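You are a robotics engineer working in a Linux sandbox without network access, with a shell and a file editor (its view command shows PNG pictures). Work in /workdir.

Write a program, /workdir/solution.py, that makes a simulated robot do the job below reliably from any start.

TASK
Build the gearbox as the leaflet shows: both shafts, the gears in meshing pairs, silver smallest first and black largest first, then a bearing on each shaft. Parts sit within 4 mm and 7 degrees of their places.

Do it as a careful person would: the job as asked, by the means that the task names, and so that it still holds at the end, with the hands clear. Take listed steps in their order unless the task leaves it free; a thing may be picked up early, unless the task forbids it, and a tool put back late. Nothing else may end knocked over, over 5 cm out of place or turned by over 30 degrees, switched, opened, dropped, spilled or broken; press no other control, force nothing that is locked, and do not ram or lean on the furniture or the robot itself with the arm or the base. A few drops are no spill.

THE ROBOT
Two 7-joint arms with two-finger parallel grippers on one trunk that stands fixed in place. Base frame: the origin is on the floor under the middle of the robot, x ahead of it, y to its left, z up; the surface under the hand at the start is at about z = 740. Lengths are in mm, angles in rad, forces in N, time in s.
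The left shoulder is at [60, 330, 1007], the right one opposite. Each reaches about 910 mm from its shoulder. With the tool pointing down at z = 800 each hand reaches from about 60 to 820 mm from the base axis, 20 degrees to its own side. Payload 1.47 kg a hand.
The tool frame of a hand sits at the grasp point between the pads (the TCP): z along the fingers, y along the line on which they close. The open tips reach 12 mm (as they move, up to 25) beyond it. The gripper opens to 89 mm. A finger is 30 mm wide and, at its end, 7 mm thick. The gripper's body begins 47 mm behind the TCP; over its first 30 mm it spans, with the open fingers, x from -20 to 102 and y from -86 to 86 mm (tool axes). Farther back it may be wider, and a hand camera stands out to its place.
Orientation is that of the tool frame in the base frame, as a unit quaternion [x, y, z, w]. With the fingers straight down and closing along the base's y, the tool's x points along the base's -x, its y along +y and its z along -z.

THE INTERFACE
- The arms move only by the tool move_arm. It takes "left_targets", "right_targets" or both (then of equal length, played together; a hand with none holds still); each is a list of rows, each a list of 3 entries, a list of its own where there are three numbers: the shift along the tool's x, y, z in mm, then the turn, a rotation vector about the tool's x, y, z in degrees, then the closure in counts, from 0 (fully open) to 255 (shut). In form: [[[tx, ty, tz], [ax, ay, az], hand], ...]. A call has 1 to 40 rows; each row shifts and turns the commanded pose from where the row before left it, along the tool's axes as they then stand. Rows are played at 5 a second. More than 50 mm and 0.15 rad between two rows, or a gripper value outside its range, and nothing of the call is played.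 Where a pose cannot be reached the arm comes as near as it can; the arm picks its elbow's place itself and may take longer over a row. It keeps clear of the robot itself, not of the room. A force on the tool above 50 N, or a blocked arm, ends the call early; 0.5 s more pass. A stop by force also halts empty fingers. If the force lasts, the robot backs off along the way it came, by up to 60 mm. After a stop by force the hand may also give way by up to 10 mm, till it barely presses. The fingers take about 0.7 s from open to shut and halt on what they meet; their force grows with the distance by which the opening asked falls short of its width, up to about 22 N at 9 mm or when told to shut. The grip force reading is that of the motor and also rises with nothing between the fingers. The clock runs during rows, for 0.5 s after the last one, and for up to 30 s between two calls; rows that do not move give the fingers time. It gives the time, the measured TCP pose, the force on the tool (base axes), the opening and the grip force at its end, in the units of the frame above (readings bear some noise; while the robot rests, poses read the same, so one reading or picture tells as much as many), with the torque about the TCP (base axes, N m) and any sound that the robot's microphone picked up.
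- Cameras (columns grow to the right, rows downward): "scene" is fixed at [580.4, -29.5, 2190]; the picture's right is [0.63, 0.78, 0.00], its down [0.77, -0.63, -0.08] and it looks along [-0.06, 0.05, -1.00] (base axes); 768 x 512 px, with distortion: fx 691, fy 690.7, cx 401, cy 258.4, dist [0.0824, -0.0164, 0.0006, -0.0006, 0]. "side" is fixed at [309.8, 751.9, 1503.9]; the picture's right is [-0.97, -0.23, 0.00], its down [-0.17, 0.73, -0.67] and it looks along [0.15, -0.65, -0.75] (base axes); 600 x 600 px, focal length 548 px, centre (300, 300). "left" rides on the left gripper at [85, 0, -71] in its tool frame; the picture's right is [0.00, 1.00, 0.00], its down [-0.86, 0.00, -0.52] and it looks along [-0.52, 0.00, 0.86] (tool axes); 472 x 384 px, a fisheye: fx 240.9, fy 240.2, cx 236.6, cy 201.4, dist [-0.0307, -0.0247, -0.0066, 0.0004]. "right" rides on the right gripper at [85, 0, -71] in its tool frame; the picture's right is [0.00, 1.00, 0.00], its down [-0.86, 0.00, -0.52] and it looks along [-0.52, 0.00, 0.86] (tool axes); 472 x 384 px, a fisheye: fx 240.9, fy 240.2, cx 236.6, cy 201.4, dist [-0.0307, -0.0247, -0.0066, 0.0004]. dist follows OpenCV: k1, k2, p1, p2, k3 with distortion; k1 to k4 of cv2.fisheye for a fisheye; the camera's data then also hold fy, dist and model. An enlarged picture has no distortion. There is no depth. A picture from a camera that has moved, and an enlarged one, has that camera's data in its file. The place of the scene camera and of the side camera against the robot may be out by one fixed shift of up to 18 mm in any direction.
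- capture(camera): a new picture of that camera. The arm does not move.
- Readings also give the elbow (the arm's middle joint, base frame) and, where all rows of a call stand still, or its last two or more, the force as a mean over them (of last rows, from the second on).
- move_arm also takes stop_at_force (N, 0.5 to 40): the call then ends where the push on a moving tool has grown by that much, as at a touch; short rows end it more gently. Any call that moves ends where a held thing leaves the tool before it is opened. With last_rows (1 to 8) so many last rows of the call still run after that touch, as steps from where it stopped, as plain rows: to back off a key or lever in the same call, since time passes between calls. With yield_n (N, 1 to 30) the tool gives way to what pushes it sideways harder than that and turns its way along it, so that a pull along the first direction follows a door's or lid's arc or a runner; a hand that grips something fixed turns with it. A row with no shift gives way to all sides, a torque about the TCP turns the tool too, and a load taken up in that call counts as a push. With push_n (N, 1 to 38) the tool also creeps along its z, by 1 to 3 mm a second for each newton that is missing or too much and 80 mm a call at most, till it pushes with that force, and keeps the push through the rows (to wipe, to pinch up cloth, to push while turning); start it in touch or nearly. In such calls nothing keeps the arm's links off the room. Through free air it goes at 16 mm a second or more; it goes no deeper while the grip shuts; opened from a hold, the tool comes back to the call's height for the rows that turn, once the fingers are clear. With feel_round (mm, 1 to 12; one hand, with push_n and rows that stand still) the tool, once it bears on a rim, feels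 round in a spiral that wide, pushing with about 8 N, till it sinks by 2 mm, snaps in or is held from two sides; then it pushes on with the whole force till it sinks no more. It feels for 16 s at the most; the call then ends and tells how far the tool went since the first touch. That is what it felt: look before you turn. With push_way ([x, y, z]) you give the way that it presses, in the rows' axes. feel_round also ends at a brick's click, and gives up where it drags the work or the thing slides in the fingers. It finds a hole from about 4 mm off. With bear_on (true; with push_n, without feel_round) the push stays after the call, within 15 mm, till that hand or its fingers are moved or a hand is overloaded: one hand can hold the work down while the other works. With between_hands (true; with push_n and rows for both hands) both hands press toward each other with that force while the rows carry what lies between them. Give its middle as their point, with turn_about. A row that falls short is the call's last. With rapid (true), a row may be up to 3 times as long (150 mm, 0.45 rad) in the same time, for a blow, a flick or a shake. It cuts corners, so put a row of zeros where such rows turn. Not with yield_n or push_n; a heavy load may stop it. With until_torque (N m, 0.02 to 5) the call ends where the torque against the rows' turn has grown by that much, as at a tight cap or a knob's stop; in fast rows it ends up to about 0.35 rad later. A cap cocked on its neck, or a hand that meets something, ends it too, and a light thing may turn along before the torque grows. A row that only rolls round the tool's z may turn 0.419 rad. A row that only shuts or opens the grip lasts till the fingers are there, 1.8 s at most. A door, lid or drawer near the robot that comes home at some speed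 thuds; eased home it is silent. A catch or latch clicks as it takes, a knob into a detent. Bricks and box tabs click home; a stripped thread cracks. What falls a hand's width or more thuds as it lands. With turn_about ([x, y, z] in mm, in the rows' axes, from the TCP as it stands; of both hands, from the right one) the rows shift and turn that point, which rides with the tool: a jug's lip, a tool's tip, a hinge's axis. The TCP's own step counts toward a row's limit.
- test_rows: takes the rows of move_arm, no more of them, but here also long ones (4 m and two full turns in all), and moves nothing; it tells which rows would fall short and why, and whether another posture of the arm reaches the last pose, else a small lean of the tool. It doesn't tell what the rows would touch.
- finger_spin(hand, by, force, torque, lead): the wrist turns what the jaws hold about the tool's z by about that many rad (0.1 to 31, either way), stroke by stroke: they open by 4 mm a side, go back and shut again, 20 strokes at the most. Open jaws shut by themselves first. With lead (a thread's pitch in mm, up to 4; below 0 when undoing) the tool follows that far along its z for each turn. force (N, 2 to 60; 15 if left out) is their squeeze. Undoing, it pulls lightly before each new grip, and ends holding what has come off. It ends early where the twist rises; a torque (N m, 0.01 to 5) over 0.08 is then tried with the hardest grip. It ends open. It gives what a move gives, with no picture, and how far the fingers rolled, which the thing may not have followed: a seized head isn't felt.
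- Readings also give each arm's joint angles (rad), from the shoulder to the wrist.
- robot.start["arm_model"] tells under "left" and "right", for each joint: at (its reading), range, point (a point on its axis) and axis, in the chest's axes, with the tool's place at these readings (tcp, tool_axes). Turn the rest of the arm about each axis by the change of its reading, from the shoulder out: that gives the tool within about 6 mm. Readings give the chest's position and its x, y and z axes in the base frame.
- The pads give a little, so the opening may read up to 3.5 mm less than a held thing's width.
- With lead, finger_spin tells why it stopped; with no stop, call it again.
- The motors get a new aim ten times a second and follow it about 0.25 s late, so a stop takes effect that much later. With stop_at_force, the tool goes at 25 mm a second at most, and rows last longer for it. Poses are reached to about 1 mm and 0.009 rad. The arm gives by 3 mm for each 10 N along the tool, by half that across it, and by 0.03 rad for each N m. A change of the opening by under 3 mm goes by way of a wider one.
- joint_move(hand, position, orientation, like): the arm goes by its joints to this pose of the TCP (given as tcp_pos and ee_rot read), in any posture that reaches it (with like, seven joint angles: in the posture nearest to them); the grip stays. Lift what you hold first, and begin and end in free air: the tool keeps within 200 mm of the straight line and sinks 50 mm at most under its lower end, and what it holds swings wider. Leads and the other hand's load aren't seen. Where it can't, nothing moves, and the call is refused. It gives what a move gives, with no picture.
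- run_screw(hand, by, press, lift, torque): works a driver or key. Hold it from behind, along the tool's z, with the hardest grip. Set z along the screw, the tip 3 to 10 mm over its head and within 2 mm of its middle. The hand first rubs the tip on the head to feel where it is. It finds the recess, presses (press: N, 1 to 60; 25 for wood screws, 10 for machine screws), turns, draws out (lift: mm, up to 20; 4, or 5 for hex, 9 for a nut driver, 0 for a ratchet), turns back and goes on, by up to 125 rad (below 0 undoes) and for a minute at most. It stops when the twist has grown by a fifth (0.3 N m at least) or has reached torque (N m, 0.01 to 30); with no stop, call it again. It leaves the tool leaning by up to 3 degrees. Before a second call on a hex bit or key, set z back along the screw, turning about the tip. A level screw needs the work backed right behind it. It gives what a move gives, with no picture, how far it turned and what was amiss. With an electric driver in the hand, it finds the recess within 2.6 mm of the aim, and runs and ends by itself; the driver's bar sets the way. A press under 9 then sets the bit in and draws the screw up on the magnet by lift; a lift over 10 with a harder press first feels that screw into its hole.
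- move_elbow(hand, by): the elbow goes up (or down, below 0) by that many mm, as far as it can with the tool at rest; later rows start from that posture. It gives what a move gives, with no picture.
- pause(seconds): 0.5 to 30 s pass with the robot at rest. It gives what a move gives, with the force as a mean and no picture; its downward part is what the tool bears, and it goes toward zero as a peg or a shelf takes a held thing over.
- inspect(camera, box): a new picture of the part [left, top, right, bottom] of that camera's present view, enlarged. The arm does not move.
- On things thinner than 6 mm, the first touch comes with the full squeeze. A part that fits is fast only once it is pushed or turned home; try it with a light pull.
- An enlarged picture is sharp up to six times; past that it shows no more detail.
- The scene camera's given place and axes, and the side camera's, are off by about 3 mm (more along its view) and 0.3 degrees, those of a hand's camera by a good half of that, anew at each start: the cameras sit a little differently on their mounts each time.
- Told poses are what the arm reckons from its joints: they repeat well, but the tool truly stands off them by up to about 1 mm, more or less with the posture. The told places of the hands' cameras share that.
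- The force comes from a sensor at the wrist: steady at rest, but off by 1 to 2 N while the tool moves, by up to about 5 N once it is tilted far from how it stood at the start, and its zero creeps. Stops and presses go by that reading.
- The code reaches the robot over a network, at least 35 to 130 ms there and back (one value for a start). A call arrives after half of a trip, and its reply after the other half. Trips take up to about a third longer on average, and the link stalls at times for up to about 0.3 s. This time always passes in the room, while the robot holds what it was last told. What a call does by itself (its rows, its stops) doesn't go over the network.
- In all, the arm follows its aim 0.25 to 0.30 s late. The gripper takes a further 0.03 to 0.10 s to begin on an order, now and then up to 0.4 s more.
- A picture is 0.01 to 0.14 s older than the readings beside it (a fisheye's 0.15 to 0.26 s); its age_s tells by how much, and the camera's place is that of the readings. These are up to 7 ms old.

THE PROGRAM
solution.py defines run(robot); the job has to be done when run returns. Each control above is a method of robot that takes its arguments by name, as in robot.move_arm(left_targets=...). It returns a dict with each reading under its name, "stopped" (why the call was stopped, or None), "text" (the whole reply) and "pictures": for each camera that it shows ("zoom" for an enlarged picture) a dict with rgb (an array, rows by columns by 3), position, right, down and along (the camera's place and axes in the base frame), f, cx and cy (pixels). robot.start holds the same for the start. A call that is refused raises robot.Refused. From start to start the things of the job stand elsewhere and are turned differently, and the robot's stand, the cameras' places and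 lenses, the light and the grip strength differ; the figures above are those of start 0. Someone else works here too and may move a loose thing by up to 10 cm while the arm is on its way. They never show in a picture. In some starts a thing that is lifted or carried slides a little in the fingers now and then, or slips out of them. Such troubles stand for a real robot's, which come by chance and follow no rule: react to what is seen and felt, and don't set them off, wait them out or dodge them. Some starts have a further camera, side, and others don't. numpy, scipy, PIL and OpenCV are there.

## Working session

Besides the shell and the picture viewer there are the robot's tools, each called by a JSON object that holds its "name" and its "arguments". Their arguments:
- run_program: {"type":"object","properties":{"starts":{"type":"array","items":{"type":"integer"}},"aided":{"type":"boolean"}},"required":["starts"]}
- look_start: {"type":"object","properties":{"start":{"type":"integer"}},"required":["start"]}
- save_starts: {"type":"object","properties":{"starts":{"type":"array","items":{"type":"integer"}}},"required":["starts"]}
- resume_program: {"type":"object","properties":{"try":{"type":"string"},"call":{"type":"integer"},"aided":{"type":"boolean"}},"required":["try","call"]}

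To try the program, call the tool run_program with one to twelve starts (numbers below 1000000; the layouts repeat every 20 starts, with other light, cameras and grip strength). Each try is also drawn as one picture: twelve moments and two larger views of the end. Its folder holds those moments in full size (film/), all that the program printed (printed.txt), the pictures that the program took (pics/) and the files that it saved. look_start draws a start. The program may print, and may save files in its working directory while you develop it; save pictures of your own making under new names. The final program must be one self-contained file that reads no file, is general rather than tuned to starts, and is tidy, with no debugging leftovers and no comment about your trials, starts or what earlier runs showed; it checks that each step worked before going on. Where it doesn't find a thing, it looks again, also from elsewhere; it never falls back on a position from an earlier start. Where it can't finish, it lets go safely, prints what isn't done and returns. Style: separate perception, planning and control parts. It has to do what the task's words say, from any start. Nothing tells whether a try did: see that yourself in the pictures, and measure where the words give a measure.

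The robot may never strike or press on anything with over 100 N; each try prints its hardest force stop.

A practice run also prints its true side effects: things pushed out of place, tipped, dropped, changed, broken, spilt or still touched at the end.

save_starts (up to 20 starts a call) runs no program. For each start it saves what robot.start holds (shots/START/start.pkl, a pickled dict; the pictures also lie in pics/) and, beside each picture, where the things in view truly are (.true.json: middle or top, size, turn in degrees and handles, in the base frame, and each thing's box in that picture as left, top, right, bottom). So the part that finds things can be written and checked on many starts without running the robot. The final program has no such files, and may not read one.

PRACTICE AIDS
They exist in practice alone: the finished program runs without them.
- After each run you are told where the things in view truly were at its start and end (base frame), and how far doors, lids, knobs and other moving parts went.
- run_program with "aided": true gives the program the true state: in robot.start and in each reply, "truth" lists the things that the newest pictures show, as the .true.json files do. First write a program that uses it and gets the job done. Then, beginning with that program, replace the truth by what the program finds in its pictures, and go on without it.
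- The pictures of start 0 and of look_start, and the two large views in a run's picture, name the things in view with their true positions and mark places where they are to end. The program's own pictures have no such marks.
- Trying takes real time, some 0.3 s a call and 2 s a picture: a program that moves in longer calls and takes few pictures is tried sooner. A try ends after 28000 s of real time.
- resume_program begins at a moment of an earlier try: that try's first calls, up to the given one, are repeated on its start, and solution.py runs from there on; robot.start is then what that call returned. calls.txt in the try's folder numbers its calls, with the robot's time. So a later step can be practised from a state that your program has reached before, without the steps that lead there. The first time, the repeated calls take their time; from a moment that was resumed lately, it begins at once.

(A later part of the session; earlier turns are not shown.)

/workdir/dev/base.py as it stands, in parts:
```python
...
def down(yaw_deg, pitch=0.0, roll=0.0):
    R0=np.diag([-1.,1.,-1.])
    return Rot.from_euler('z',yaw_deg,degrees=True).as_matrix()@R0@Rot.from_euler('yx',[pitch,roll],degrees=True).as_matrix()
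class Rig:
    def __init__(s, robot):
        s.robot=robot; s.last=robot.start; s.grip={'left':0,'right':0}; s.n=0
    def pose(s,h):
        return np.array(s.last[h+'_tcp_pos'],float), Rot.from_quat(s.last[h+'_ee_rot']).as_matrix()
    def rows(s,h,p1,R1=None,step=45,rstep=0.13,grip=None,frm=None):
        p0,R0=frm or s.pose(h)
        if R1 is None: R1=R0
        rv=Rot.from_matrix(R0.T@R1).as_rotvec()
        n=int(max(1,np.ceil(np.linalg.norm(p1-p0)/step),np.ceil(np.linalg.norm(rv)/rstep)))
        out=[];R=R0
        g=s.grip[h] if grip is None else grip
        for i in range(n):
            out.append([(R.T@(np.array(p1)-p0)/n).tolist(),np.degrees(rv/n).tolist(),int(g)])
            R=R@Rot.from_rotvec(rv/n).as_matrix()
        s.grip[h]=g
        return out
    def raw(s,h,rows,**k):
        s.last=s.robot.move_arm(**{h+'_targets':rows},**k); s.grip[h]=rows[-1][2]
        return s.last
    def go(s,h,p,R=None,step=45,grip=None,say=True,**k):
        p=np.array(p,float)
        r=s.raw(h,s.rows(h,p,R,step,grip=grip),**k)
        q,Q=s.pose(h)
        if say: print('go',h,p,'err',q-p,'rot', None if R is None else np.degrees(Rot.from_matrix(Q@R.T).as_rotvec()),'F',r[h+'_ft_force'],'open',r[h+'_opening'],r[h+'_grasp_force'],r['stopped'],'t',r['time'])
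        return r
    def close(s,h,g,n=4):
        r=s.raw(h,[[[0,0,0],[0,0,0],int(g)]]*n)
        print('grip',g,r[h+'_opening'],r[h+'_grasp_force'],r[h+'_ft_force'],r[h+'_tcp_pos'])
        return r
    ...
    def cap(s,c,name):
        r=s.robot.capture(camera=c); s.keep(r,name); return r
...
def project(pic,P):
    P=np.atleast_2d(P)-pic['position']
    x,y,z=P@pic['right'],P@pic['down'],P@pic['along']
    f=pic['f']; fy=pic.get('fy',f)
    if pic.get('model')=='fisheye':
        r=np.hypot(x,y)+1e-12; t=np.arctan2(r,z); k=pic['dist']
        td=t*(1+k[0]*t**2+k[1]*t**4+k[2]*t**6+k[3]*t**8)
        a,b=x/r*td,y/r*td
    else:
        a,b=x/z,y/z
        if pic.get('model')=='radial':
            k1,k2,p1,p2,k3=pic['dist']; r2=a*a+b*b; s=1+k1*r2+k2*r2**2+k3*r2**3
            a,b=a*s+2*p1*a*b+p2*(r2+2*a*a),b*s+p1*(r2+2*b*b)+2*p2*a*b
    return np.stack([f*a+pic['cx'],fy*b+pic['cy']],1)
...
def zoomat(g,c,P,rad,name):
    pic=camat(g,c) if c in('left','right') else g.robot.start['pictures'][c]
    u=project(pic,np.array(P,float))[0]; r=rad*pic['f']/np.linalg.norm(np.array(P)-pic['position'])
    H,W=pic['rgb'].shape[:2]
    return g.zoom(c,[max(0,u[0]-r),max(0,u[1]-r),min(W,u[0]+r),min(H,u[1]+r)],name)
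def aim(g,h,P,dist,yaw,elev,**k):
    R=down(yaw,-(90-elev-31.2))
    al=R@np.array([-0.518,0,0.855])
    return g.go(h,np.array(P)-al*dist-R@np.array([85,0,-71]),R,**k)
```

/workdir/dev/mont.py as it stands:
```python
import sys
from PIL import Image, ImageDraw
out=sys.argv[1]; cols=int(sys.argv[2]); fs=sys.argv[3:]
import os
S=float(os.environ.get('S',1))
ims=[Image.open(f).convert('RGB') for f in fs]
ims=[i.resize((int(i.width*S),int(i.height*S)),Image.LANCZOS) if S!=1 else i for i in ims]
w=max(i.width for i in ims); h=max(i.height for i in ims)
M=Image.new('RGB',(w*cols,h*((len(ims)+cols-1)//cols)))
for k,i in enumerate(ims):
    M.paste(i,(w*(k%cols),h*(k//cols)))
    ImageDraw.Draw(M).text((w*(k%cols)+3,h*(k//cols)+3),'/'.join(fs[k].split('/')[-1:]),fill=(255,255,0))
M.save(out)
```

View /tmp/m.png

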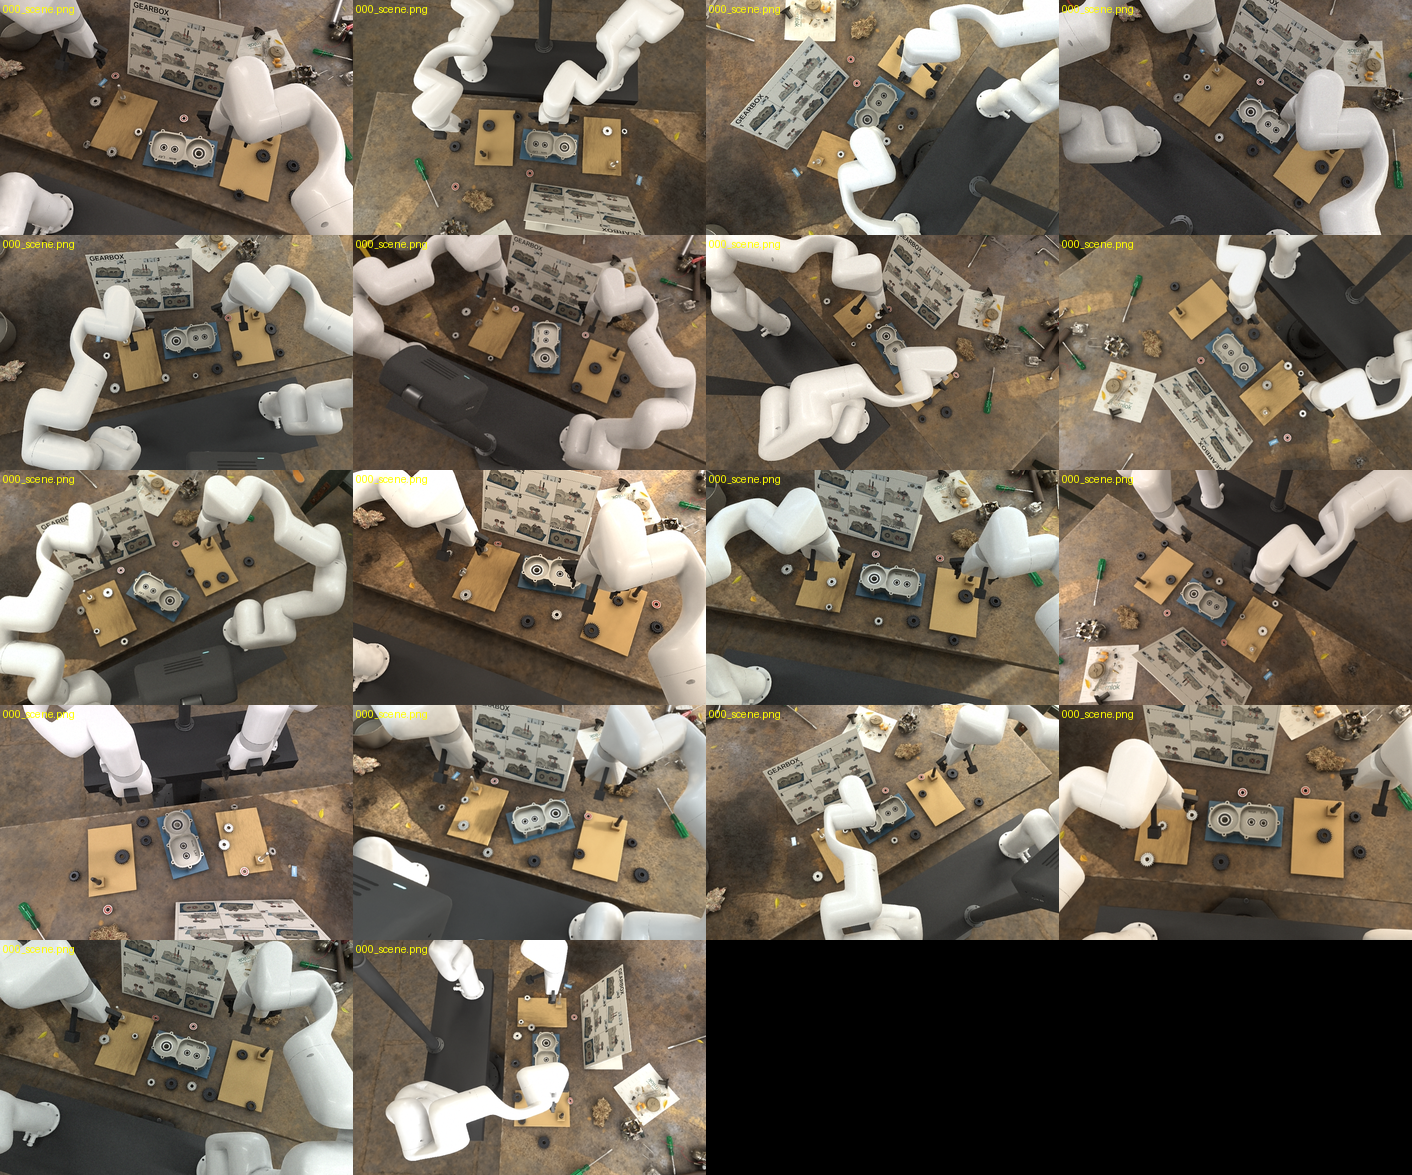

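```bash
cd /workdir && cat > dev/tools.py <<'EOF'
import sys; sys.path.insert(0,'/workdir/dev')
from base import *
import cv2
def load(f): return pickle.load(open(f,'rb'))
def ray(pic,uv):
    uv=np.atleast_2d(np.array(uv,float))
    a=(uv[:,0]-pic['cx'])/pic['f']; b=(uv[:,1]-pic['cy'])/pic.get('fy',pic['f'])
    return a[:,None]*pic['right']+b[:,None]*pic['down']+pic['along']
def onplane(pic,uv,z):
    d=ray(pic,uv); return pic['position']+d*((z-pic['position'][2])/d[:,2])[:,None]
def ortho(pic,c,half,res,ex=(1,0,0),ey=(0,-1,0)):
    t=np.arange(-half,half+1e-6,res); X,Y=np.meshgrid(t,t)
    P=np.array(c)+X.reshape(-1,1)*np.array(ex)+Y.reshape(-1,1)*np.array(ey)
    uv=project(pic,P).astype(np.float32).reshape(len(t),len(t),2)
    return cv2.remap(pic['rgb'],uv[...,0],uv[...,1],cv2.INTER_CUBIC)
def grid(im,half,res,step):
    im=im.copy(); n=im.shape[0]
    for k in np.arange(-(half//step)*step,half+1e-6,step):
        i=int(round((k+half)/res))
        if 0<=i<n:
            im[i,::4]=(0,255,0); im[::4,i]=(0,255,0)
            cv2.putText(im,'%g'%k,(i+2,10),0,0.33,(255,255,0)); cv2.putText(im,'%g'%k,(0,i-2),0,0.33,(255,255,0))
    return im
EOF
cd runs/005_start0 && python3 -c "
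import sys; sys.path.insert(0,'/workdir/dev')
from tools import *
p=load('seats.pkl')
for z in (755,760,765,770):
    q=onplane(p,[[145.5,272],[352,251.5],[63.5,272],[227.5,272]],z); print(z,q[:2],np.linalg.norm(q[0]-q[1]),np.linalg.norm(q[2]-q[3]))
p=load('sc_case.pkl'); a=np.radians(96)
ex=np.array([np.cos(a),np.sin(a),0]); ey=np.array([np.sin(a),-np.cos(a),0])
A=grid(ortho(p,[502,46,796],150,0.25,ex,ey),150,0.25,20)[280:920]
Image.fromarray(A).save('/tmp/m.png')
"
```

```text
755 [[511.39  65.35 755.  ]
 [506.45 109.98 755.  ]] 44.908614663191265 35.72117031009308
760 [[508.69  65.88 760.  ]
 [503.88 109.25 760.  ]] 43.63641594752012 34.70923913983549
765 [[505.98  66.41 765.  ]
 [501.32 108.51 765.  ]] 42.36421723184897 33.697307969577885
770 [[503.28  66.93 770.  ]
 [498.75 107.78 770.  ]] 41.09201851617784 32.685376799320295
```

View /tmp/m.png

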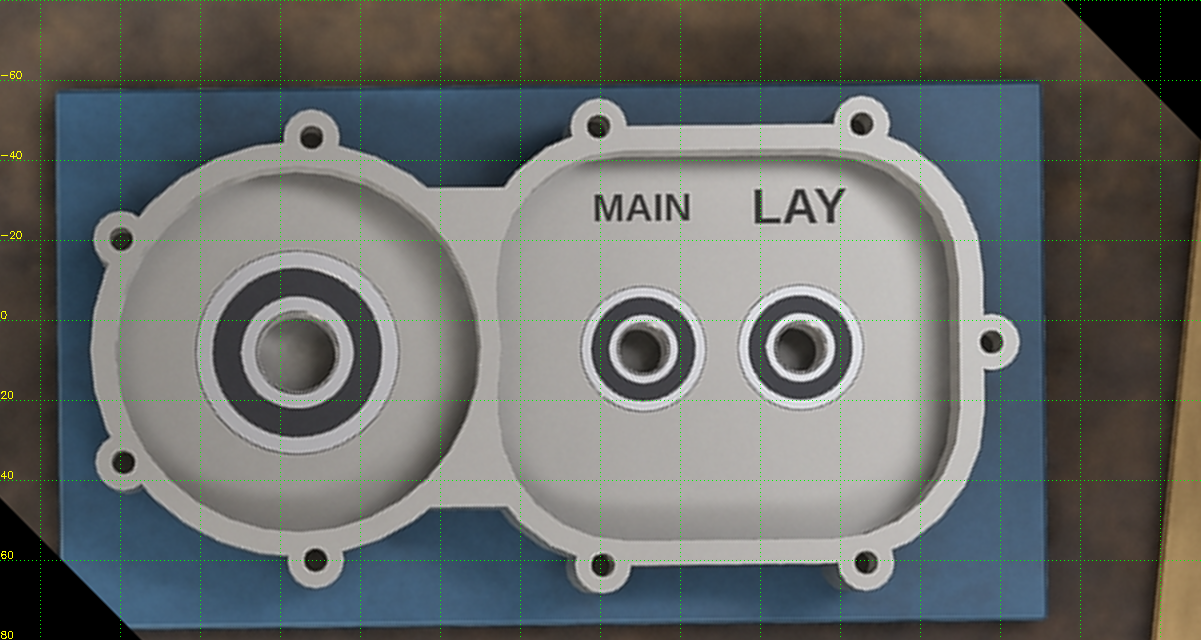

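View /workdir/runs/005_start0/side_shaft.png

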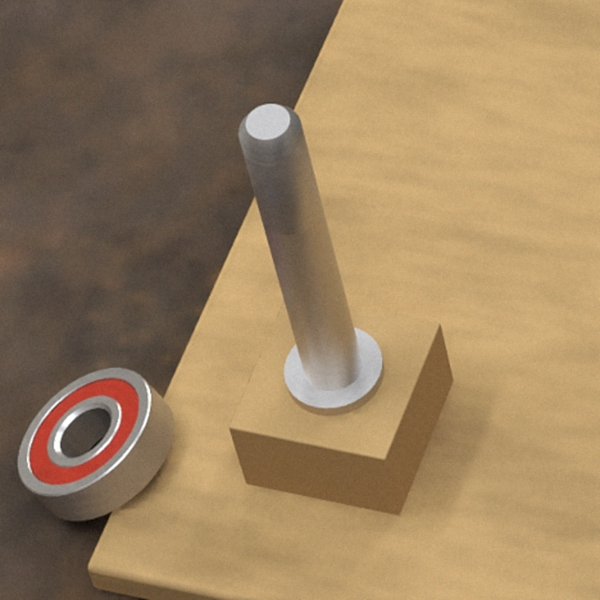

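```bash
cd /workdir && python3 - <<'EOF'
import re
s=open('dev/base.py').read()
s=s.replace("s.grip={'left':0,'right':0}; s.n=0","s.grip={'left':0,'right':0}; s.n=0; s.cmd={h:s.pose(h) for h in s.grip}")
s=s.replace("p0,R0=frm or s.pose(h)","p0,R0=s.cmd[h]")
s=s.replace("""s.grip[h]=rows[-1][2]
""","""s.grip[h]=rows[-1][2]
        p,R=s.cmd[h]
        for t,a,_ in rows:
            p=p+R@np.array(t); R=R@Rot.from_rotvec(a,degrees=True).as_matrix()
        s.cmd[h]=(p,R)
        if s.last['stopped']: s.cmd[h]=s.pose(h)
""")
s=s.replace("r[h+'_ft_force'],'open'","r[h+'_ft_force'],r[h+'_moment'],'open'")
open('dev/base.py','w').write(s)
EOF
cat > dev/e3.py <<'EOF'
def run(robot):
    g=Rig(robot)
    a=np.radians(96); u=np.array([np.cos(a),np.sin(a),0])
    M=np.array([502,46,0])+20*u; L=M+40*u
    Z=lambda P,z: np.array([P[0],P[1],z],float)
    g.go('right',[400,-300,1000],down(0))
    h='left'
    g.go(h,[578,337,920],down(0),grip=140)
    g.go(h,[578,337,855],step=20)
    g.close(h,255)
    g.go(h,[578,337,895],step=10)
    g.cap(h,'shaft_held'); zoomat(g,h,[578,337,830],50,'shaft_held_z')
    g.go(h,[578,337,930])
    g.go(h,Z(M,930),down(96))
    g.go(h,Z(M,895))
    g.cap(h,'shaft_over'); zoomat(g,h,Z(M,790),35,'shaft_over_z')
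    r=g.go(h,Z(M,850),step=5,stop_at_force=8); print(r['text'])
    g.raw(h,[[[0,0,0],[0,0,0],255]]*3); print(g.pose(h)[0],g.last[h+'_ft_force'])
    g.close(h,170)
    g.go(h,Z(M,930))
    zoomat(g,h,Z(M,820),60,'shaft_in')
    # tip length
    for c in (255,170,80):
        g.go(h,[420,280,930],down(0),grip=c)
        g.go(h,[420,280,785])
        g.go(h,[420,280,750],step=2,stop_at_force=3)
        g.go(h,[420,280,800])
    g.go(h,[549,449,830],down(0),grip=100)
    g.go(h,[549,449,766],step=15)
    g.close(h,255)
    g.go(h,[549,449,830],step=15)
    zoomat(g,h,[549,449,812],25,'s1_held')
    zoomat(g,'side',[549,449,815],35,'s1_side')
    g.go(h,[549,449,930])
    g.go(h,Z(M,930),down(96))
    g.cap(h,'s1_over'); zoomat(g,h,Z(M,885),35,'s1_over_z')
    g.go(h,Z(M,895))
    g.go(h,Z(M,800),step=5,stop_at_force=6)
    g.cap(h,'s1_down'); zoomat(g,'side',Z(M,820),80,'s1_down_side')
    g.close(h,130)
    g.go(h,Z(M,930))
    zoomat(g,h,Z(M,800),50,'s1_in')
EOF
cat dev/base.py dev/e3.py > solution.py
```

```text
(no output)
```

{"name": "run_program", "arguments": {"starts": [0]}}

```text
start 0: the program ran to its end; ended at 59 s after 46 calls; force stops 0; side effects: none; picture: runs/006_start0/film.png
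truly, at the start (base frame, mm): crankcase half middle [502.0, 46.0, 768.0], turned 96.0 degrees; main shaft middle [578.0, 337.0, 805.0], turned -90.0 degrees; smallest silver gear middle [549.0, 449.0, 747.0], turned -105.0 degrees; small silver gear middle [447.0, 362.0, 756.0], turned 7.0 degrees; large silver gear middle [502.0, 266.0, 756.0], turned -139.0 degrees; largest silver gear middle [430.0, 432.0, 747.0], turned -150.0 degrees; ball bearing middle [628.0, 353.0, 751.0], turned 127.0 degrees; lay shaft middle [578.0, -257.0, 800.0], turned -90.0 degrees; largest black gear middle [520.0, -152.0, 756.0], turned 21.0 degrees; large black gear middle [346.0, -49.0, 747.0], turned -143.0 degrees; small black gear middle [500.0, -363.0, 747.0], turned 150.0 degrees; smallest black gear middle [352.0, -333.0, 747.0], turned 151.0 degrees; ball bearing middle [708.0, -276.0, 745.0], turned 25.0 degrees; lay shaft board middle [490.0, -215.0, 755.0], turned -90.0 degrees; main shaft board middle [490.0, 295.0, 755.0], turned -90.0 degrees; oily cotton waste middle [767.0, -234.0, 756.0]
truly, at the end (base frame, mm): crankcase half middle [502.0, 46.0, 768.0], turned 96.0 degrees; main shaft middle [500.0, 68.0, 810.0], turned 16.0 degrees; smallest silver gear middle [483.0, 45.0, 783.0], turned -47.0 degrees; small silver gear middle [447.0, 362.0, 756.0], turned 7.0 degrees; large silver gear middle [502.0, 266.0, 756.0], turned -139.0 degrees; largest silver gear middle [430.0, 432.0, 747.0], turned -150.0 degrees; ball bearing middle [628.0, 353.0, 751.0], turned 127.0 degrees; lay shaft middle [578.0, -257.0, 800.0], turned -90.0 degrees; largest black gear middle [520.0, -152.0, 756.0], turned 21.0 degrees; large black gear middle [346.0, -49.0, 747.0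], turned -143.0 degrees; small black gear middle [500.0, -363.0, 747.0], turned 150.0 degrees; smallest black gear middle [352.0, -333.0, 747.0], turned 151.0 degrees; ball bearing middle [708.0, -276.0, 745.0], turned 25.0 degrees; lay shaft board middle [490.0, -215.0, 755.0], turned -90.0 degrees; main shaft board middle [490.0, 295.0, 755.0], turned -90.0 degrees; gearbox leaflet middle [799.0, 207.0, 873.0], turned -99.0 degrees
ow 7 (left hand): the force on the tool changed by as much as was asked; the commanded pose now lies on the row's line, as far along as the tool got t 34.1
go left [420. 280. 800.] err [-0.1  0.1  0.2] rot None F [0.3, 0.3, 0.1] [-0.05, 0.05, 0.0] open 30.0 0.0 None t 35.1
go left [420. 280. 930.] err [-0.2 -0.3  0. ] rot [0.23 0.   0.23] F [-0.1, 0.2, -0.5] [-0.03, -0.01, 0.0] open 60.8 0.1 None t 36.5
go left [420. 280. 785.] err [0.4 0.1 0.2] rot None F [0.2, 0.2, -0.1] [-0.05, 0.02, 0.0] open 60.8 0.1 None t 37.9
go left [420. 280. 750.] err [ 0.4 -0.2 20.5] rot None F [0.1, 0.3, 0.7] [-0.03, 0.02, 0.0] open 60.8 0.0 stopped in row 10 (left hand): the force on the tool changed by as much as was asked; the commanded pose now lies on the row's line, as far along as the tool got t 40.4
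go left [420. 280. 800.] err [-0.2  0.3  0.1] rot None F [-0.2, 0.0, 0.1] [0.0, -0.03, 0.0] open 60.8 0.0 None t 41.4
go left [549. 449. 830.] err [0.6 0.8 0.3] rot [-0.23  0.23 -0.11] F [-0.6, 0.4, -0.5] [-0.07, -0.09, 0.01] open 54.0 0.0 None t 43.1
go left [549. 449. 766.] err [ 0.2 -0.8  0. ] rot None F [-0.2, 0.1, -0.2] [-0.01, -0.03, 0.01] open 54.0 0.1 None t 44.7
grip 255 29.3 21.9 [-0.3, -0.2, -0.1] [549.6, 448.9, 766.1]
go left [549. 449. 830.] err [ 0.2 -0.7  0.1] rot None F [-0.3, 0.1, -0.3] [-0.01, -0.04, 0.0] open 29.3 22.1 None t 48.1
s1_held 4.34 times; it has an f, cx and cy of its own
s1_side 12.25 times; it has an f, cx and cy of its own
go left [549. 449. 930.] err [-0.9  0.   0. ] rot None F [-0.1, 0.1, -0.5] [-0.01, -0.01, 0.0] open 29.3 22.2 None t 49.8
go left [499.91  65.89 930.  ] err [-1.61  1.01  0.8 ] rot [-0.23 -0.26 -0.32] F [0.3, 0.3, -0.3] [-0.05, 0.02, 0.0] open 29.3 22.2 None t 53.0
s1_over_z 3.75 times; it has an f, cx and cy of its own
go left [499.91  65.89 895.  ] err [-2.91  0.51  0.8 ] rot None F [-0.1, 0.1, -0.5] [-0.01, -0.03, 0.0] open 29.3 22.2 None t 54.2
go left [499.91  65.89 800.  ] err [-1.71 -0.19 89.3 ] rot None F [-0.1, -0.2, -0.8] [0.02, -0.02, 0.01] open 29.3 21.8 stopped in row 3 (left hand): the force on the tool changed by as much as was asked; the commanded pose now lies on the row's line, as far along as the tool got t 55.5
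s1_down_side 6.74 times; it has an f, cx and cy of its own
grip 130 43.3 0.1 [-0.1, -0.1, -0.1] [497.5, 66.3, 889.2]
go left [499.91  65.89 930.  ] err [0.09 0.41 0.3 ] rot None F [-0.2, -0.2, -0.3] [0.01, -0.02, 0.0] open 43.3 0.1 None t 58.5
s1_in 3.98 times; it has an f, cx and cy of its own
```

```bash
cd /workdir/runs/006_start0; grep -v "^right_\|^chest\|times;" printed.txt | head -40 | cut -c1-220; python3 ../../dev/mont.py /tmp/m.png 4 shaft_held_z.png shaft_over.png shaft_over_z.png shaft_in.png s1_held.png s1_over_z.png s1_down.png s1_in.png; python3 ../../dev/mont.py /tmp/m2.png 2 s1_side.png s1_down_side.png
```

```text
go right [ 400. -300. 1000.] err [-0.8 -0.1  0.3] rot [0. 0. 0.] F [-0.3, 0.2, 0.1] [-0.03, -0.03, -0.01] open 88.8 0.0 None t 2.0
go left [578. 337. 920.] err [0.5 0.3 0.2] rot [-0.11  0.34 -0.11] F [0.1, -0.4, -0.3] [0.06, 0.02, 0.01] open 39.6 0.0 None t 3.9
go left [578. 337. 855.] err [-0.2 -0.5  0.1] rot None F [0.0, -0.4, 0.0] [0.05, 0.0, 0.0] open 39.6 0.0 None t 5.3
grip 255 12.0 22.0 [-0.1, 0.1, 0.0] [578.2, 337.2, 855.2]
go left [578. 337. 895.] err [-0.5  0.1  0.5] rot None F [-0.2, 0.1, -1.2] [-0.01, -0.04, 0.0] open 12.0 21.7 None t 8.5
go left [578. 337. 930.] err [-0.2 -0.1  0.3] rot None F [-0.2, -0.3, -1.1] [0.03, -0.02, 0.0] open 12.0 21.4 None t 9.8
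go left [499.91  65.89 930.  ] err [-0.41  0.51  0.2 ] rot [-0.01  0.16 -0.16] F [-0.3, 0.2, -1.0] [-0.04, -0.05, 0.0] open 12.0 21.7 None t 13.1
go left [499.91  65.89 895.  ] err [-0.41  0.21 -0.2 ] rot None F [0.1, -0.1, -1.0] [0.02, 0.0, 0.0] open 12.0 22.3 None t 14.1
go left [499.91  65.89 850.  ] err [ 0.59  0.01 29.6 ] rot None F [0.3, -0.1, -0.7] [0.02, 0.01, 0.01] open 12.0 21.8 stopped in row 6 (left hand): the force on the tool changed by as much as was asked; the commanded pos
time: 16.2
left_tcp_pos: [500.5, 65.9, 879.6]
left_ee_rot: [0.742, -0.67, -0.001, 0.001]
left_ft_force: [0.3, -0.1, -0.7]
left_moment: [0.02, 0.01, 0.01]
left_opening: 12.0
left_grasp_force: 21.8
left_joint angles: [2.759, -0.431, -2.126, 1.981, -0.442, 0.974, -0.618]
left_elbow: [214.0, 344.1, 1261.9]
left joints allow a turn about the tool's z of: [2.793, -3.84]
stopped in row 6 (left hand): the force on the tool changed by as much as was asked; the commanded pose now lies on the row's line, as far along as the tool got
[499.7  66.6 880.2] [-0.3, -0.3, -0.9]
grip 170 30.0 0.1 [-0.1, -0.3, 0.2] [499.7, 66.6, 880.2]
go left [499.91  65.89 930.  ] err [-1.61  0.01  0.3 ] rot None F [0.0, -0.2, -0.2] [0.04, 0.0, -0.01] open 30.0 0.1 None t 20.1
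go left [420. 280. 930.] err [-1.2 -0.5  0.4] rot [ 0.23 -0.34  0.11] F [-0.3, 0.3, 0.4] [-0.04, -0.05, 0.0] open 0.0 17.3 None t 23.5
go left [420. 280. 785.] err [-0.8 -0.1 -0.1] rot None F [-0.5, -0.1, -0.9] [0.01, -0.07, 0.0] open 0.0 17.6 None t 24.9
go left [420. 280. 750.] err [-1.  -0.6 24. ] rot None F [-0.2, -0.1, 0.5] [-0.01, -0.01, 0.01] open 0.0 17.3 stopped in row 8 (left hand): the force on the tool changed by as much as was asked; the commanded pose now li
go left [420. 280. 800.] err [0.  0.9 0.5] rot None F [-0.5, 0.1, -0.4] [-0.02, -0.07, 0.0] open 0.0 18.2 None t 27.9
go left [420. 280. 930.] err [ 0.7  1.1 -0.5] rot [-0.11  0.23  0.23] F [0.3, -0.1, -0.3] [0.01, 0.03, 0.0] open 30.0 0.1 None t 29.9
go left [420. 280. 785.] err [ 0.2  0.9 -0.3] rot None F [-0.6, -0.2, -0.1] [0.02, -0.08, 0.0] open 30.0 0.0 None t 32.1
go left [420. 280. 750.] err [ 0.3  0.4 24.6] rot None F [0.1, -0.2, -0.1] [0.03, 0.0, 0.0] open 30.0 0.0 stopped in row 7 (left hand): the force on the tool changed by as much as was asked; the commanded pose now lies o
go left [420. 280. 800.] err [-0.1  0.1  0.2] rot None F [0.3, 0.3, 0.1] [-0.05, 0.05, 0.0] open 30.0 0.0 None t 35.1
go left [420. 280. 930.] err [-0.2 -0.3  0. ] rot [0.23 0.   0.23] F [-0.1, 0.2, -0.5] [-0.03, -0.01, 0.0] open 60.8 0.1 None t 36.5
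go left [420. 280. 785.] err [0.4 0.1 0.2] rot None F [0.2, 0.2, -0.1] [-0.05, 0.02, 0.0] open 60.8 0.1 None t 37.9
go left [420. 280. 750.] err [ 0.4 -0.2 20.5] rot None F [0.1, 0.3, 0.7] [-0.03, 0.02, 0.0] open 60.8 0.0 stopped in row 10 (left hand): the force on the tool changed by as much as was asked; the commanded pose now lies 
go left [420. 280. 800.] err [-0.2  0.3  0.1] rot None F [-0.2, 0.0, 0.1] [0.0, -0.03, 0.0] open 60.8 0.0 None t 41.4
go left [549. 449. 830.] err [0.6 0.8 0.3] rot [-0.23  0.23 -0.11] F [-0.6, 0.4, -0.5] [-0.07, -0.09, 0.01] open 54.0 0.0 None t 43.1
go left [549. 449. 766.] err [ 0.2 -0.8  0. ] rot None F [-0.2, 0.1, -0.2] [-0.01, -0.03, 0.01] open 54.0 0.1 None t 44.7
grip 255 29.3 21.9 [-0.3, -0.2, -0.1] [549.6, 448.9, 766.1]
go left [549. 449. 830.] err [ 0.2 -0.7  0.1] rot None F [-0.3, 0.1, -0.3] [-0.01, -0.04, 0.0] open 29.3 22.1 None t 48.1
go left [549. 449. 930.] err [-0.9  0.   0. ] rot None F [-0.1, 0.1, -0.5] [-0.01, -0.01, 0.0] open 29.3 22.2 None t 49.8
```

View /tmp/m.png

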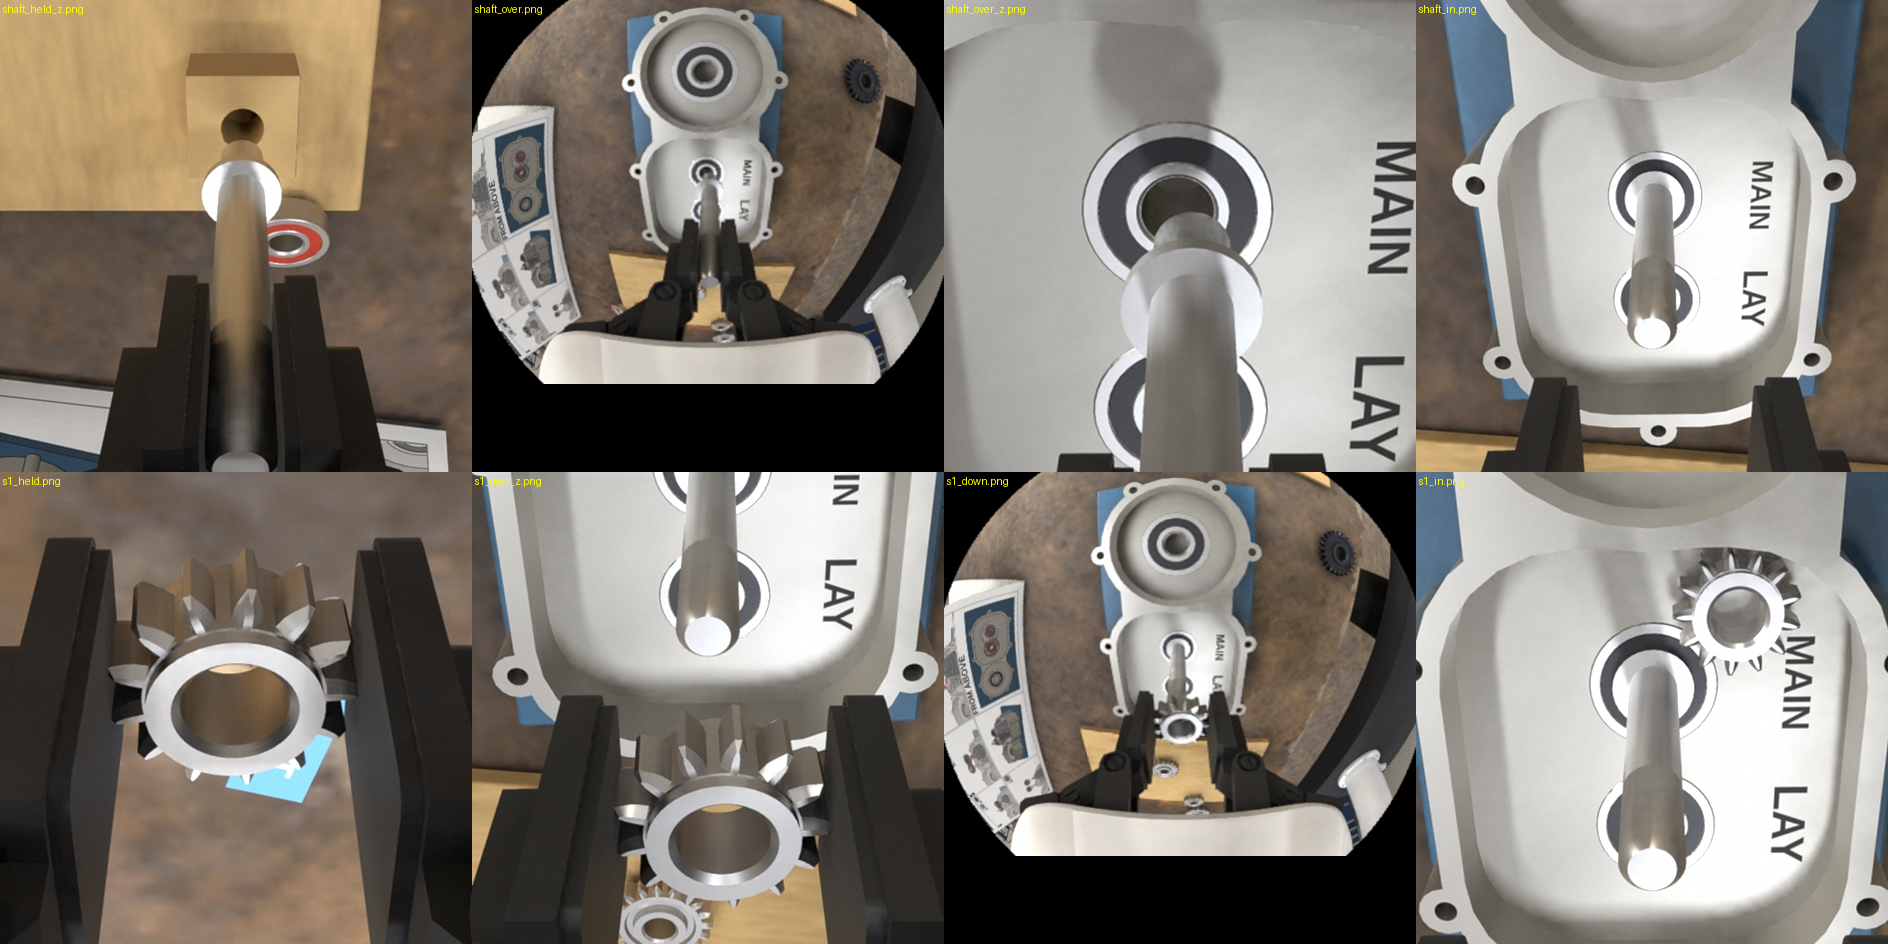

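View /tmp/m2.png

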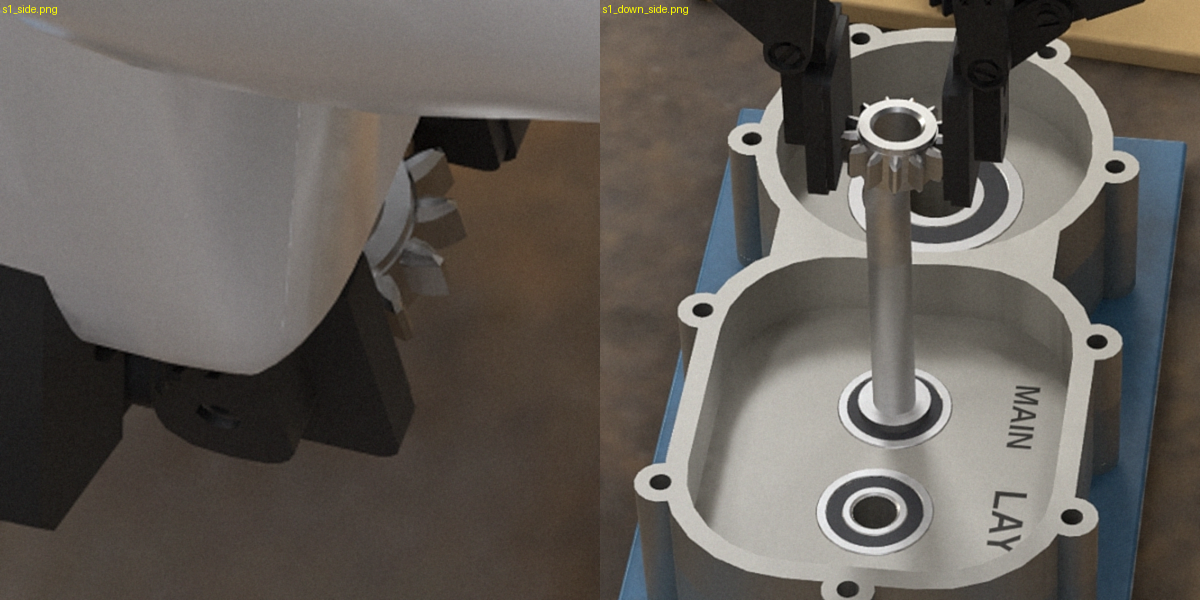

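```bash
cd /workdir && cat > dev/e4.py <<'EOF'
def run(robot):
    g=Rig(robot)
    h='left'
    def err(tag,T,R):
        p,Q=g.pose(h); print(tag,'err',p-T,'cmd-meas',g.cmd[h][0]-p,'rot',np.degrees(Rot.from_matrix(Q@R.T).as_rotvec()),g.last['time'])
    g.go('right',[400,-300,1000],down(0),say=False)
    for T,y in (([500,66,930],96),([420,300,900],30),([500,66,900],96)):
        T=np.array(T,float); R=down(y)
        g.go(h,T,R,say=False); err('arrive',T,R)
        for i in range(2):
            g.last=robot.pause(seconds=0.5); err(' pause',T,R)
        g.raw(h,[[[0,0,0],[0,0,0],0]]); err(' zero',T,R)
        for i in range(4):
            p,Q=g.pose(h)
            g.go(h,g.cmd[h][0]+(T-p),R@Q.T@g.cmd[h][1],say=False); err(' corr',T,R)
        for i in range(4):
            T=T-[0,0,5]
            g.go(h,g.cmd[h][0]-[0,0,5],say=False); err(' down5',T,R)
        for i in range(3):
            T=T-[0,0,10]
            g.go(h,g.cmd[h][0]-[0,0,10],step=2,stop_at_force=5,say=False); err(' slow10',T,R)
EOF
cat dev/base.py dev/e4.py > solution.py
```

```text
(no output)
```

{"name": "run_program", "arguments": {"starts": [0]}}

```text
start 0: the program ran to its end; ended at 52 s after 46 calls; force stops 0; side effects: none; picture: runs/007_start0/film.png
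truly, at the start (base frame, mm): crankcase half middle [502.0, 46.0, 768.0], turned 96.0 degrees; main shaft middle [578.0, 337.0, 805.0], turned -90.0 degrees; smallest silver gear middle [549.0, 449.0, 747.0], turned -105.0 degrees; small silver gear middle [447.0, 362.0, 756.0], turned 7.0 degrees; large silver gear middle [502.0, 266.0, 756.0], turned -139.0 degrees; largest silver gear middle [430.0, 432.0, 747.0], turned -150.0 degrees; ball bearing middle [628.0, 353.0, 751.0], turned 127.0 degrees; lay shaft middle [578.0, -257.0, 800.0], turned -90.0 degrees; largest black gear middle [520.0, -152.0, 756.0], turned 21.0 degrees; large black gear middle [346.0, -49.0, 747.0], turned -143.0 degrees; small black gear middle [500.0, -363.0, 747.0], turned 150.0 degrees; smallest black gear middle [352.0, -333.0, 747.0], turned 151.0 degrees; ball bearing middle [708.0, -276.0, 745.0], turned 25.0 degrees; lay shaft board middle [490.0, -215.0, 755.0], turned -90.0 degrees; main shaft board middle [490.0, 295.0, 755.0], turned -90.0 degrees; oily cotton waste middle [767.0, -234.0, 756.0]
truly, at the end (base frame, mm): crankcase half middle [502.0, 46.0, 768.0], turned 96.0 degrees; main shaft middle [578.0, 337.0, 805.0], turned -90.0 degrees; smallest silver gear middle [549.0, 449.0, 747.0], turned -105.0 degrees; small silver gear middle [447.0, 362.0, 756.0], turned 7.0 degrees; large silver gear middle [502.0, 266.0, 756.0], turned -139.0 degrees; largest silver gear middle [430.0, 432.0, 747.0], turned -150.0 degrees; ball bearing middle [628.0, 353.0, 751.0], turned 127.0 degrees; lay shaft middle [578.0, -257.0, 800.0], turned -90.0 degrees; largest black gear middle [520.0, -152.0, 756.0], turned 21.0 degrees; large black gear middle [346.0, -49.0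, 747.0], turned -143.0 degrees; small black gear middle [500.0, -363.0, 747.0], turned 150.0 degrees; smallest black gear middle [352.0, -333.0, 747.0], turned 151.0 degrees; ball bearing middle [708.0, -276.0, 745.0], turned 25.0 degrees; main shaft board middle [490.0, 295.0, 755.0], turned -90.0 degrees; lay shaft board middle [490.0, -215.0, 755.0], turned -90.0 degrees; gearbox leaflet middle [799.0, 207.0, 873.0], turned -99.0 degrees
r [ 0.1 -0.3 -0.5] cmd-meas [-0.   0.2 -0. ] rot [-0.18  0.32 -0.41] 19.2
arrive err [-0.1  0.7  0.5] cmd-meas [ 0.1 -0.7 -0.5] rot [-0.14  0.08 -0.09] 21.7
 pause err [0.  0.2 0. ] cmd-meas [ 0.  -0.2  0. ] rot [-0.06  0.22  0.02] 22.8
 pause err [0.  0.2 0. ] cmd-meas [ 0.  -0.2  0. ] rot [-0.06  0.22  0.02] 23.9
 zero err [0.  0.2 0. ] cmd-meas [ 0.  -0.2  0. ] rot [-0.06  0.22  0.02] 24.7
 corr err [0.  0.2 0. ] cmd-meas [ 0.  -0.4  0. ] rot [ 0.28 -0.16 -0.09] 25.5
 corr err [0.3 0.1 0.2] cmd-meas [-0.3 -0.5 -0.2] rot [-0.06  0.22  0.02] 26.3
 corr err [0.3 0.2 0.2] cmd-meas [-0.6 -0.7 -0.4] rot [-0.06  0.22  0.02] 27.1
 corr err [-0.6 -0.7  0. ] cmd-meas [ 0.  -0.  -0.4] rot [ 0.04 -0.58 -0.09] 27.9
 down5 err [-0.3 -0.9 -0.2] cmd-meas [-0.3  0.2 -0.2] rot [-0.1  -0.5   0.02] 28.6
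 down5 err [-0.3 -0.5  0.3] cmd-meas [-0.3 -0.2 -0.7] rot [-0.1  -0.5   0.02] 29.4
 down5 err [ 0.  -0.3 -0.2] cmd-meas [-0.6 -0.4 -0.2] rot [-0.1  -0.5   0.02] 30.2
 down5 err [-0.8 -0.9  0.1] cmd-meas [ 0.2  0.2 -0.5] rot [-0.1  -0.5   0.02] 31.0
 slow10 err [-0.5 -0.8 -0.6] cmd-meas [-0.1  0.1  0.2] rot [-0.1  -0.5  -0.09] 32.6
 slow10 err [ 0.1 -0.8  0.2] cmd-meas [-0.7  0.1 -0.6] rot [ 0.04 -0.58  0.02] 34.2
 slow10 err [ 0.1 -0.5 -0.5] cmd-meas [-0.7 -0.2  0.1] rot [-0.1  -0.5  -0.09] 35.8
arrive err [ 0.9 -0.4  0.3] cmd-meas [-0.9  0.4 -0.3] rot [0.4  0.1  0.16] 38.2
 pause err [ 0.6 -0.1  0.2] cmd-meas [-0.6  0.1 -0.2] rot [0.24 0.09 0.  ] 39.3
 pause err [ 0.6 -0.2  0.1] cmd-meas [-0.6  0.2 -0.1] rot [0.24 0.09 0.  ] 40.3
 zero err [ 0.6 -0.2  0.2] cmd-meas [-0.6  0.2 -0.2] rot [0.24 0.09 0.  ] 41.1
 corr err [0.5 0.  0.1] cmd-meas [-1.1  0.2 -0.3] rot [-0.41  0.06  0.  ] 41.9
 corr err [-0.6  0.8  0. ] cmd-meas [-0.5 -0.6 -0.3] rot [-0.14 -0.33  0.  ] 42.7
 corr err [ 0.4 -0.6  0.2] cmd-meas [-0.9  0.  -0.5] rot [0.32 0.18 0.  ] 43.5
 corr err [-0.4  0.2 -0.8] cmd-meas [-0.5 -0.2  0.3] rot [0.32 0.18 0.  ] 44.3
 down5 err [-0.4 -0.1 -0.6] cmd-meas [-0.5  0.1  0.1] rot [0.32 0.18 0.  ] 45.1
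 down5 err [ 0.2  0.  -0.8] cmd-meas [-1.1  0.   0.3] rot [0.32 0.18 0.  ] 45.9
 down5 err [-0.3  0.1 -0.5] cmd-meas [-0.6 -0.1  0. ] rot [0.32 0.18 0.  ] 46.7
 down5 err [-0.5  0.  -0.7] cmd-meas [-0.4  0.   0.2] rot [0.32 0.18 0.  ] 47.5
 slow10 err [-0.1  0.1 -0.4] cmd-meas [-0.8 -0.1 -0.1] rot [0.32 0.18 0.  ] 49.1
 slow10 err [ 0.  -0.1 -0.6] cmd-meas [-0.9  0.1  0.1] rot [0.32 0.18 0.  ] 50.7
 slow10 err [-0.4  0.  -0.3] cmd-meas [-0.5  0.  -0.2] rot [0.32 0.18 0.  ] 52.2
```

```bash
cd /workdir/runs/007_start0; head -22 printed.txt
```

```text
arrive err [ 0.1  0.3 -0.5] cmd-meas [-0.1 -0.3  0.5] rot [-0.16 -0.01  0.08] 5.2
 pause err [ 0.2  0.1 -0.4] cmd-meas [-0.2 -0.1  0.4] rot [-0.16 -0.01  0.  ] 6.3
 pause err [ 0.2  0.2 -0.4] cmd-meas [-0.2 -0.2  0.4] rot [-0.16 -0.01  0.  ] 7.3
 zero err [ 0.2  0.2 -0.4] cmd-meas [-0.2 -0.2  0.4] rot [-0.16 -0.01  0.  ] 8.1
 corr err [0.3 0.2 0.9] cmd-meas [-0.5 -0.4 -0.5] rot [-0.16 -0.01  0.  ] 8.9
 corr err [-0.2 -0.1 -0.6] cmd-meas [-0.3 -0.3  0.1] rot [ 0.25 -0.07  0.16] 9.7
 corr err [-0.4 -0.2  0.6] cmd-meas [ 0.1 -0.1 -0.5] rot [0.32 0.02 0.16] 10.5
 corr err [0.1 0.3 0.1] cmd-meas [-0.  -0.4 -0.6] rot [-0.18  0.32 -0.41] 11.3
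 down5 err [ 0.5  0.1 -0.7] cmd-meas [-0.4 -0.2  0.2] rot [-0.02  0.32 -0.41] 12.1
 down5 err [ 0.4  0.3 -0.4] cmd-meas [-0.3 -0.4 -0.1] rot [-0.02  0.32 -0.41] 12.9
 down5 err [ 0.8  0.  -0.5] cmd-meas [-0.7 -0.1 -0. ] rot [-0.18  0.32 -0.41] 13.7
 down5 err [ 0.6  0.5 -0.5] cmd-meas [-0.5 -0.6 -0. ] rot [-0.02  0.32 -0.41] 14.5
 slow10 err [ 0.3 -0.6 -0.5] cmd-meas [-0.2  0.5 -0. ] rot [-0.18  0.32 -0.41] 16.1
 slow10 err [ 0.3 -0.5 -0.5] cmd-meas [-0.2  0.4 -0. ] rot [-0.18  0.32 -0.41] 17.6
 slow10 err [ 0.1 -0.3 -0.5] cmd-meas [-0.   0.2 -0. ] rot [-0.18  0.32 -0.41] 19.2
arrive err [-0.1  0.7  0.5] cmd-meas [ 0.1 -0.7 -0.5] rot [-0.14  0.08 -0.09] 21.7
 pause err [0.  0.2 0. ] cmd-meas [ 0.  -0.2  0. ] rot [-0.06  0.22  0.02] 22.8
 pause err [0.  0.2 0. ] cmd-meas [ 0.  -0.2  0. ] rot [-0.06  0.22  0.02] 23.9
 zero err [0.  0.2 0. ] cmd-meas [ 0.  -0.2  0. ] rot [-0.06  0.22  0.02] 24.7
 corr err [0.  0.2 0. ] cmd-meas [ 0.  -0.4  0. ] rot [ 0.28 -0.16 -0.09] 25.5
 corr err [0.3 0.1 0.2] cmd-meas [-0.3 -0.5 -0.2] rot [-0.06  0.22  0.02] 26.3
 corr err [0.3 0.2 0.2] cmd-meas [-0.6 -0.7 -0.4] rot [-0.06  0.22  0.02] 27.1
```

```bash
cd /workdir && cat > dev/e5.py <<'EOF'
def run(robot):
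    g=Rig(robot)
    print([t for t in robot.start['truth'] if 'leaflet' in t['name']])
    g.go('left',[500,300,950],down(0))
    aim(g,'right',[450,100,950],260,90,0)
    h='left'
    for n,P,c in (('s3',[502,266,756],80),('s1',[549,449,747],110)):
        g.go(h,[P[0],P[1],930],down(90),grip=c,say=False)
        g.go(h,[P[0],P[1],P[2]+24],step=30,say=False)
        g.close(h,255,1)
        g.go(h,[P[0],P[1],930],say=False)
        zoomat(g,h,[P[0],P[1],910],28,n+'_held')
        g.go(h,[450,100,974],down(90),say=False)
        zoomat(g,'right',[450,100,950],32,n+'_side')
        if n=='s3':
            g.go(h,[450,100,1064],say=False)
            zoomat(g,'right',[450,100,1040],32,n+'_below')
        g.go(h,[P[0],P[1],930],say=False)
        g.go(h,[P[0],P[1],P[2]+25],step=30,say=False)
        g.close(h,c,1)
        g.go(h,[P[0],P[1],930],say=False)
    g.go(h,[578,337,930],down(90),grip=170)
    r=g.go(h,[578,337,830],step=20)
    r=g.go(h,[578,337,800],step=2,stop_at_force=3)
    g.go(h,[578,337,870])
    g.close(h,255,1)
    g.go(h,[578,337,950],step=20)
    g.go(h,[450,100,1020],say=False)
    zoomat(g,'right',[450,100,950],65,'main_side')
    zoomat(g,'right',[450,100,910],25,'main_foot')
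    g.go(h,[450,350,1050],say=False)
    aim(g,'right',[578,-257,815],230,0,25)
    zoomat(g,'right',[578,-257,815],50,'lay_side')
    r=robot.test_rows(right_targets=[[[0,0,0],[0,0,200],0],[[300,0,0],[0,0,0],0]]); print(r)
    r=robot.test_rows(right_targets=[[[0,0,0],[0,0,-20],0]]); print(r)
EOF
cat dev/base.py dev/e5.py > solution.py
```

```text
(no output)
```

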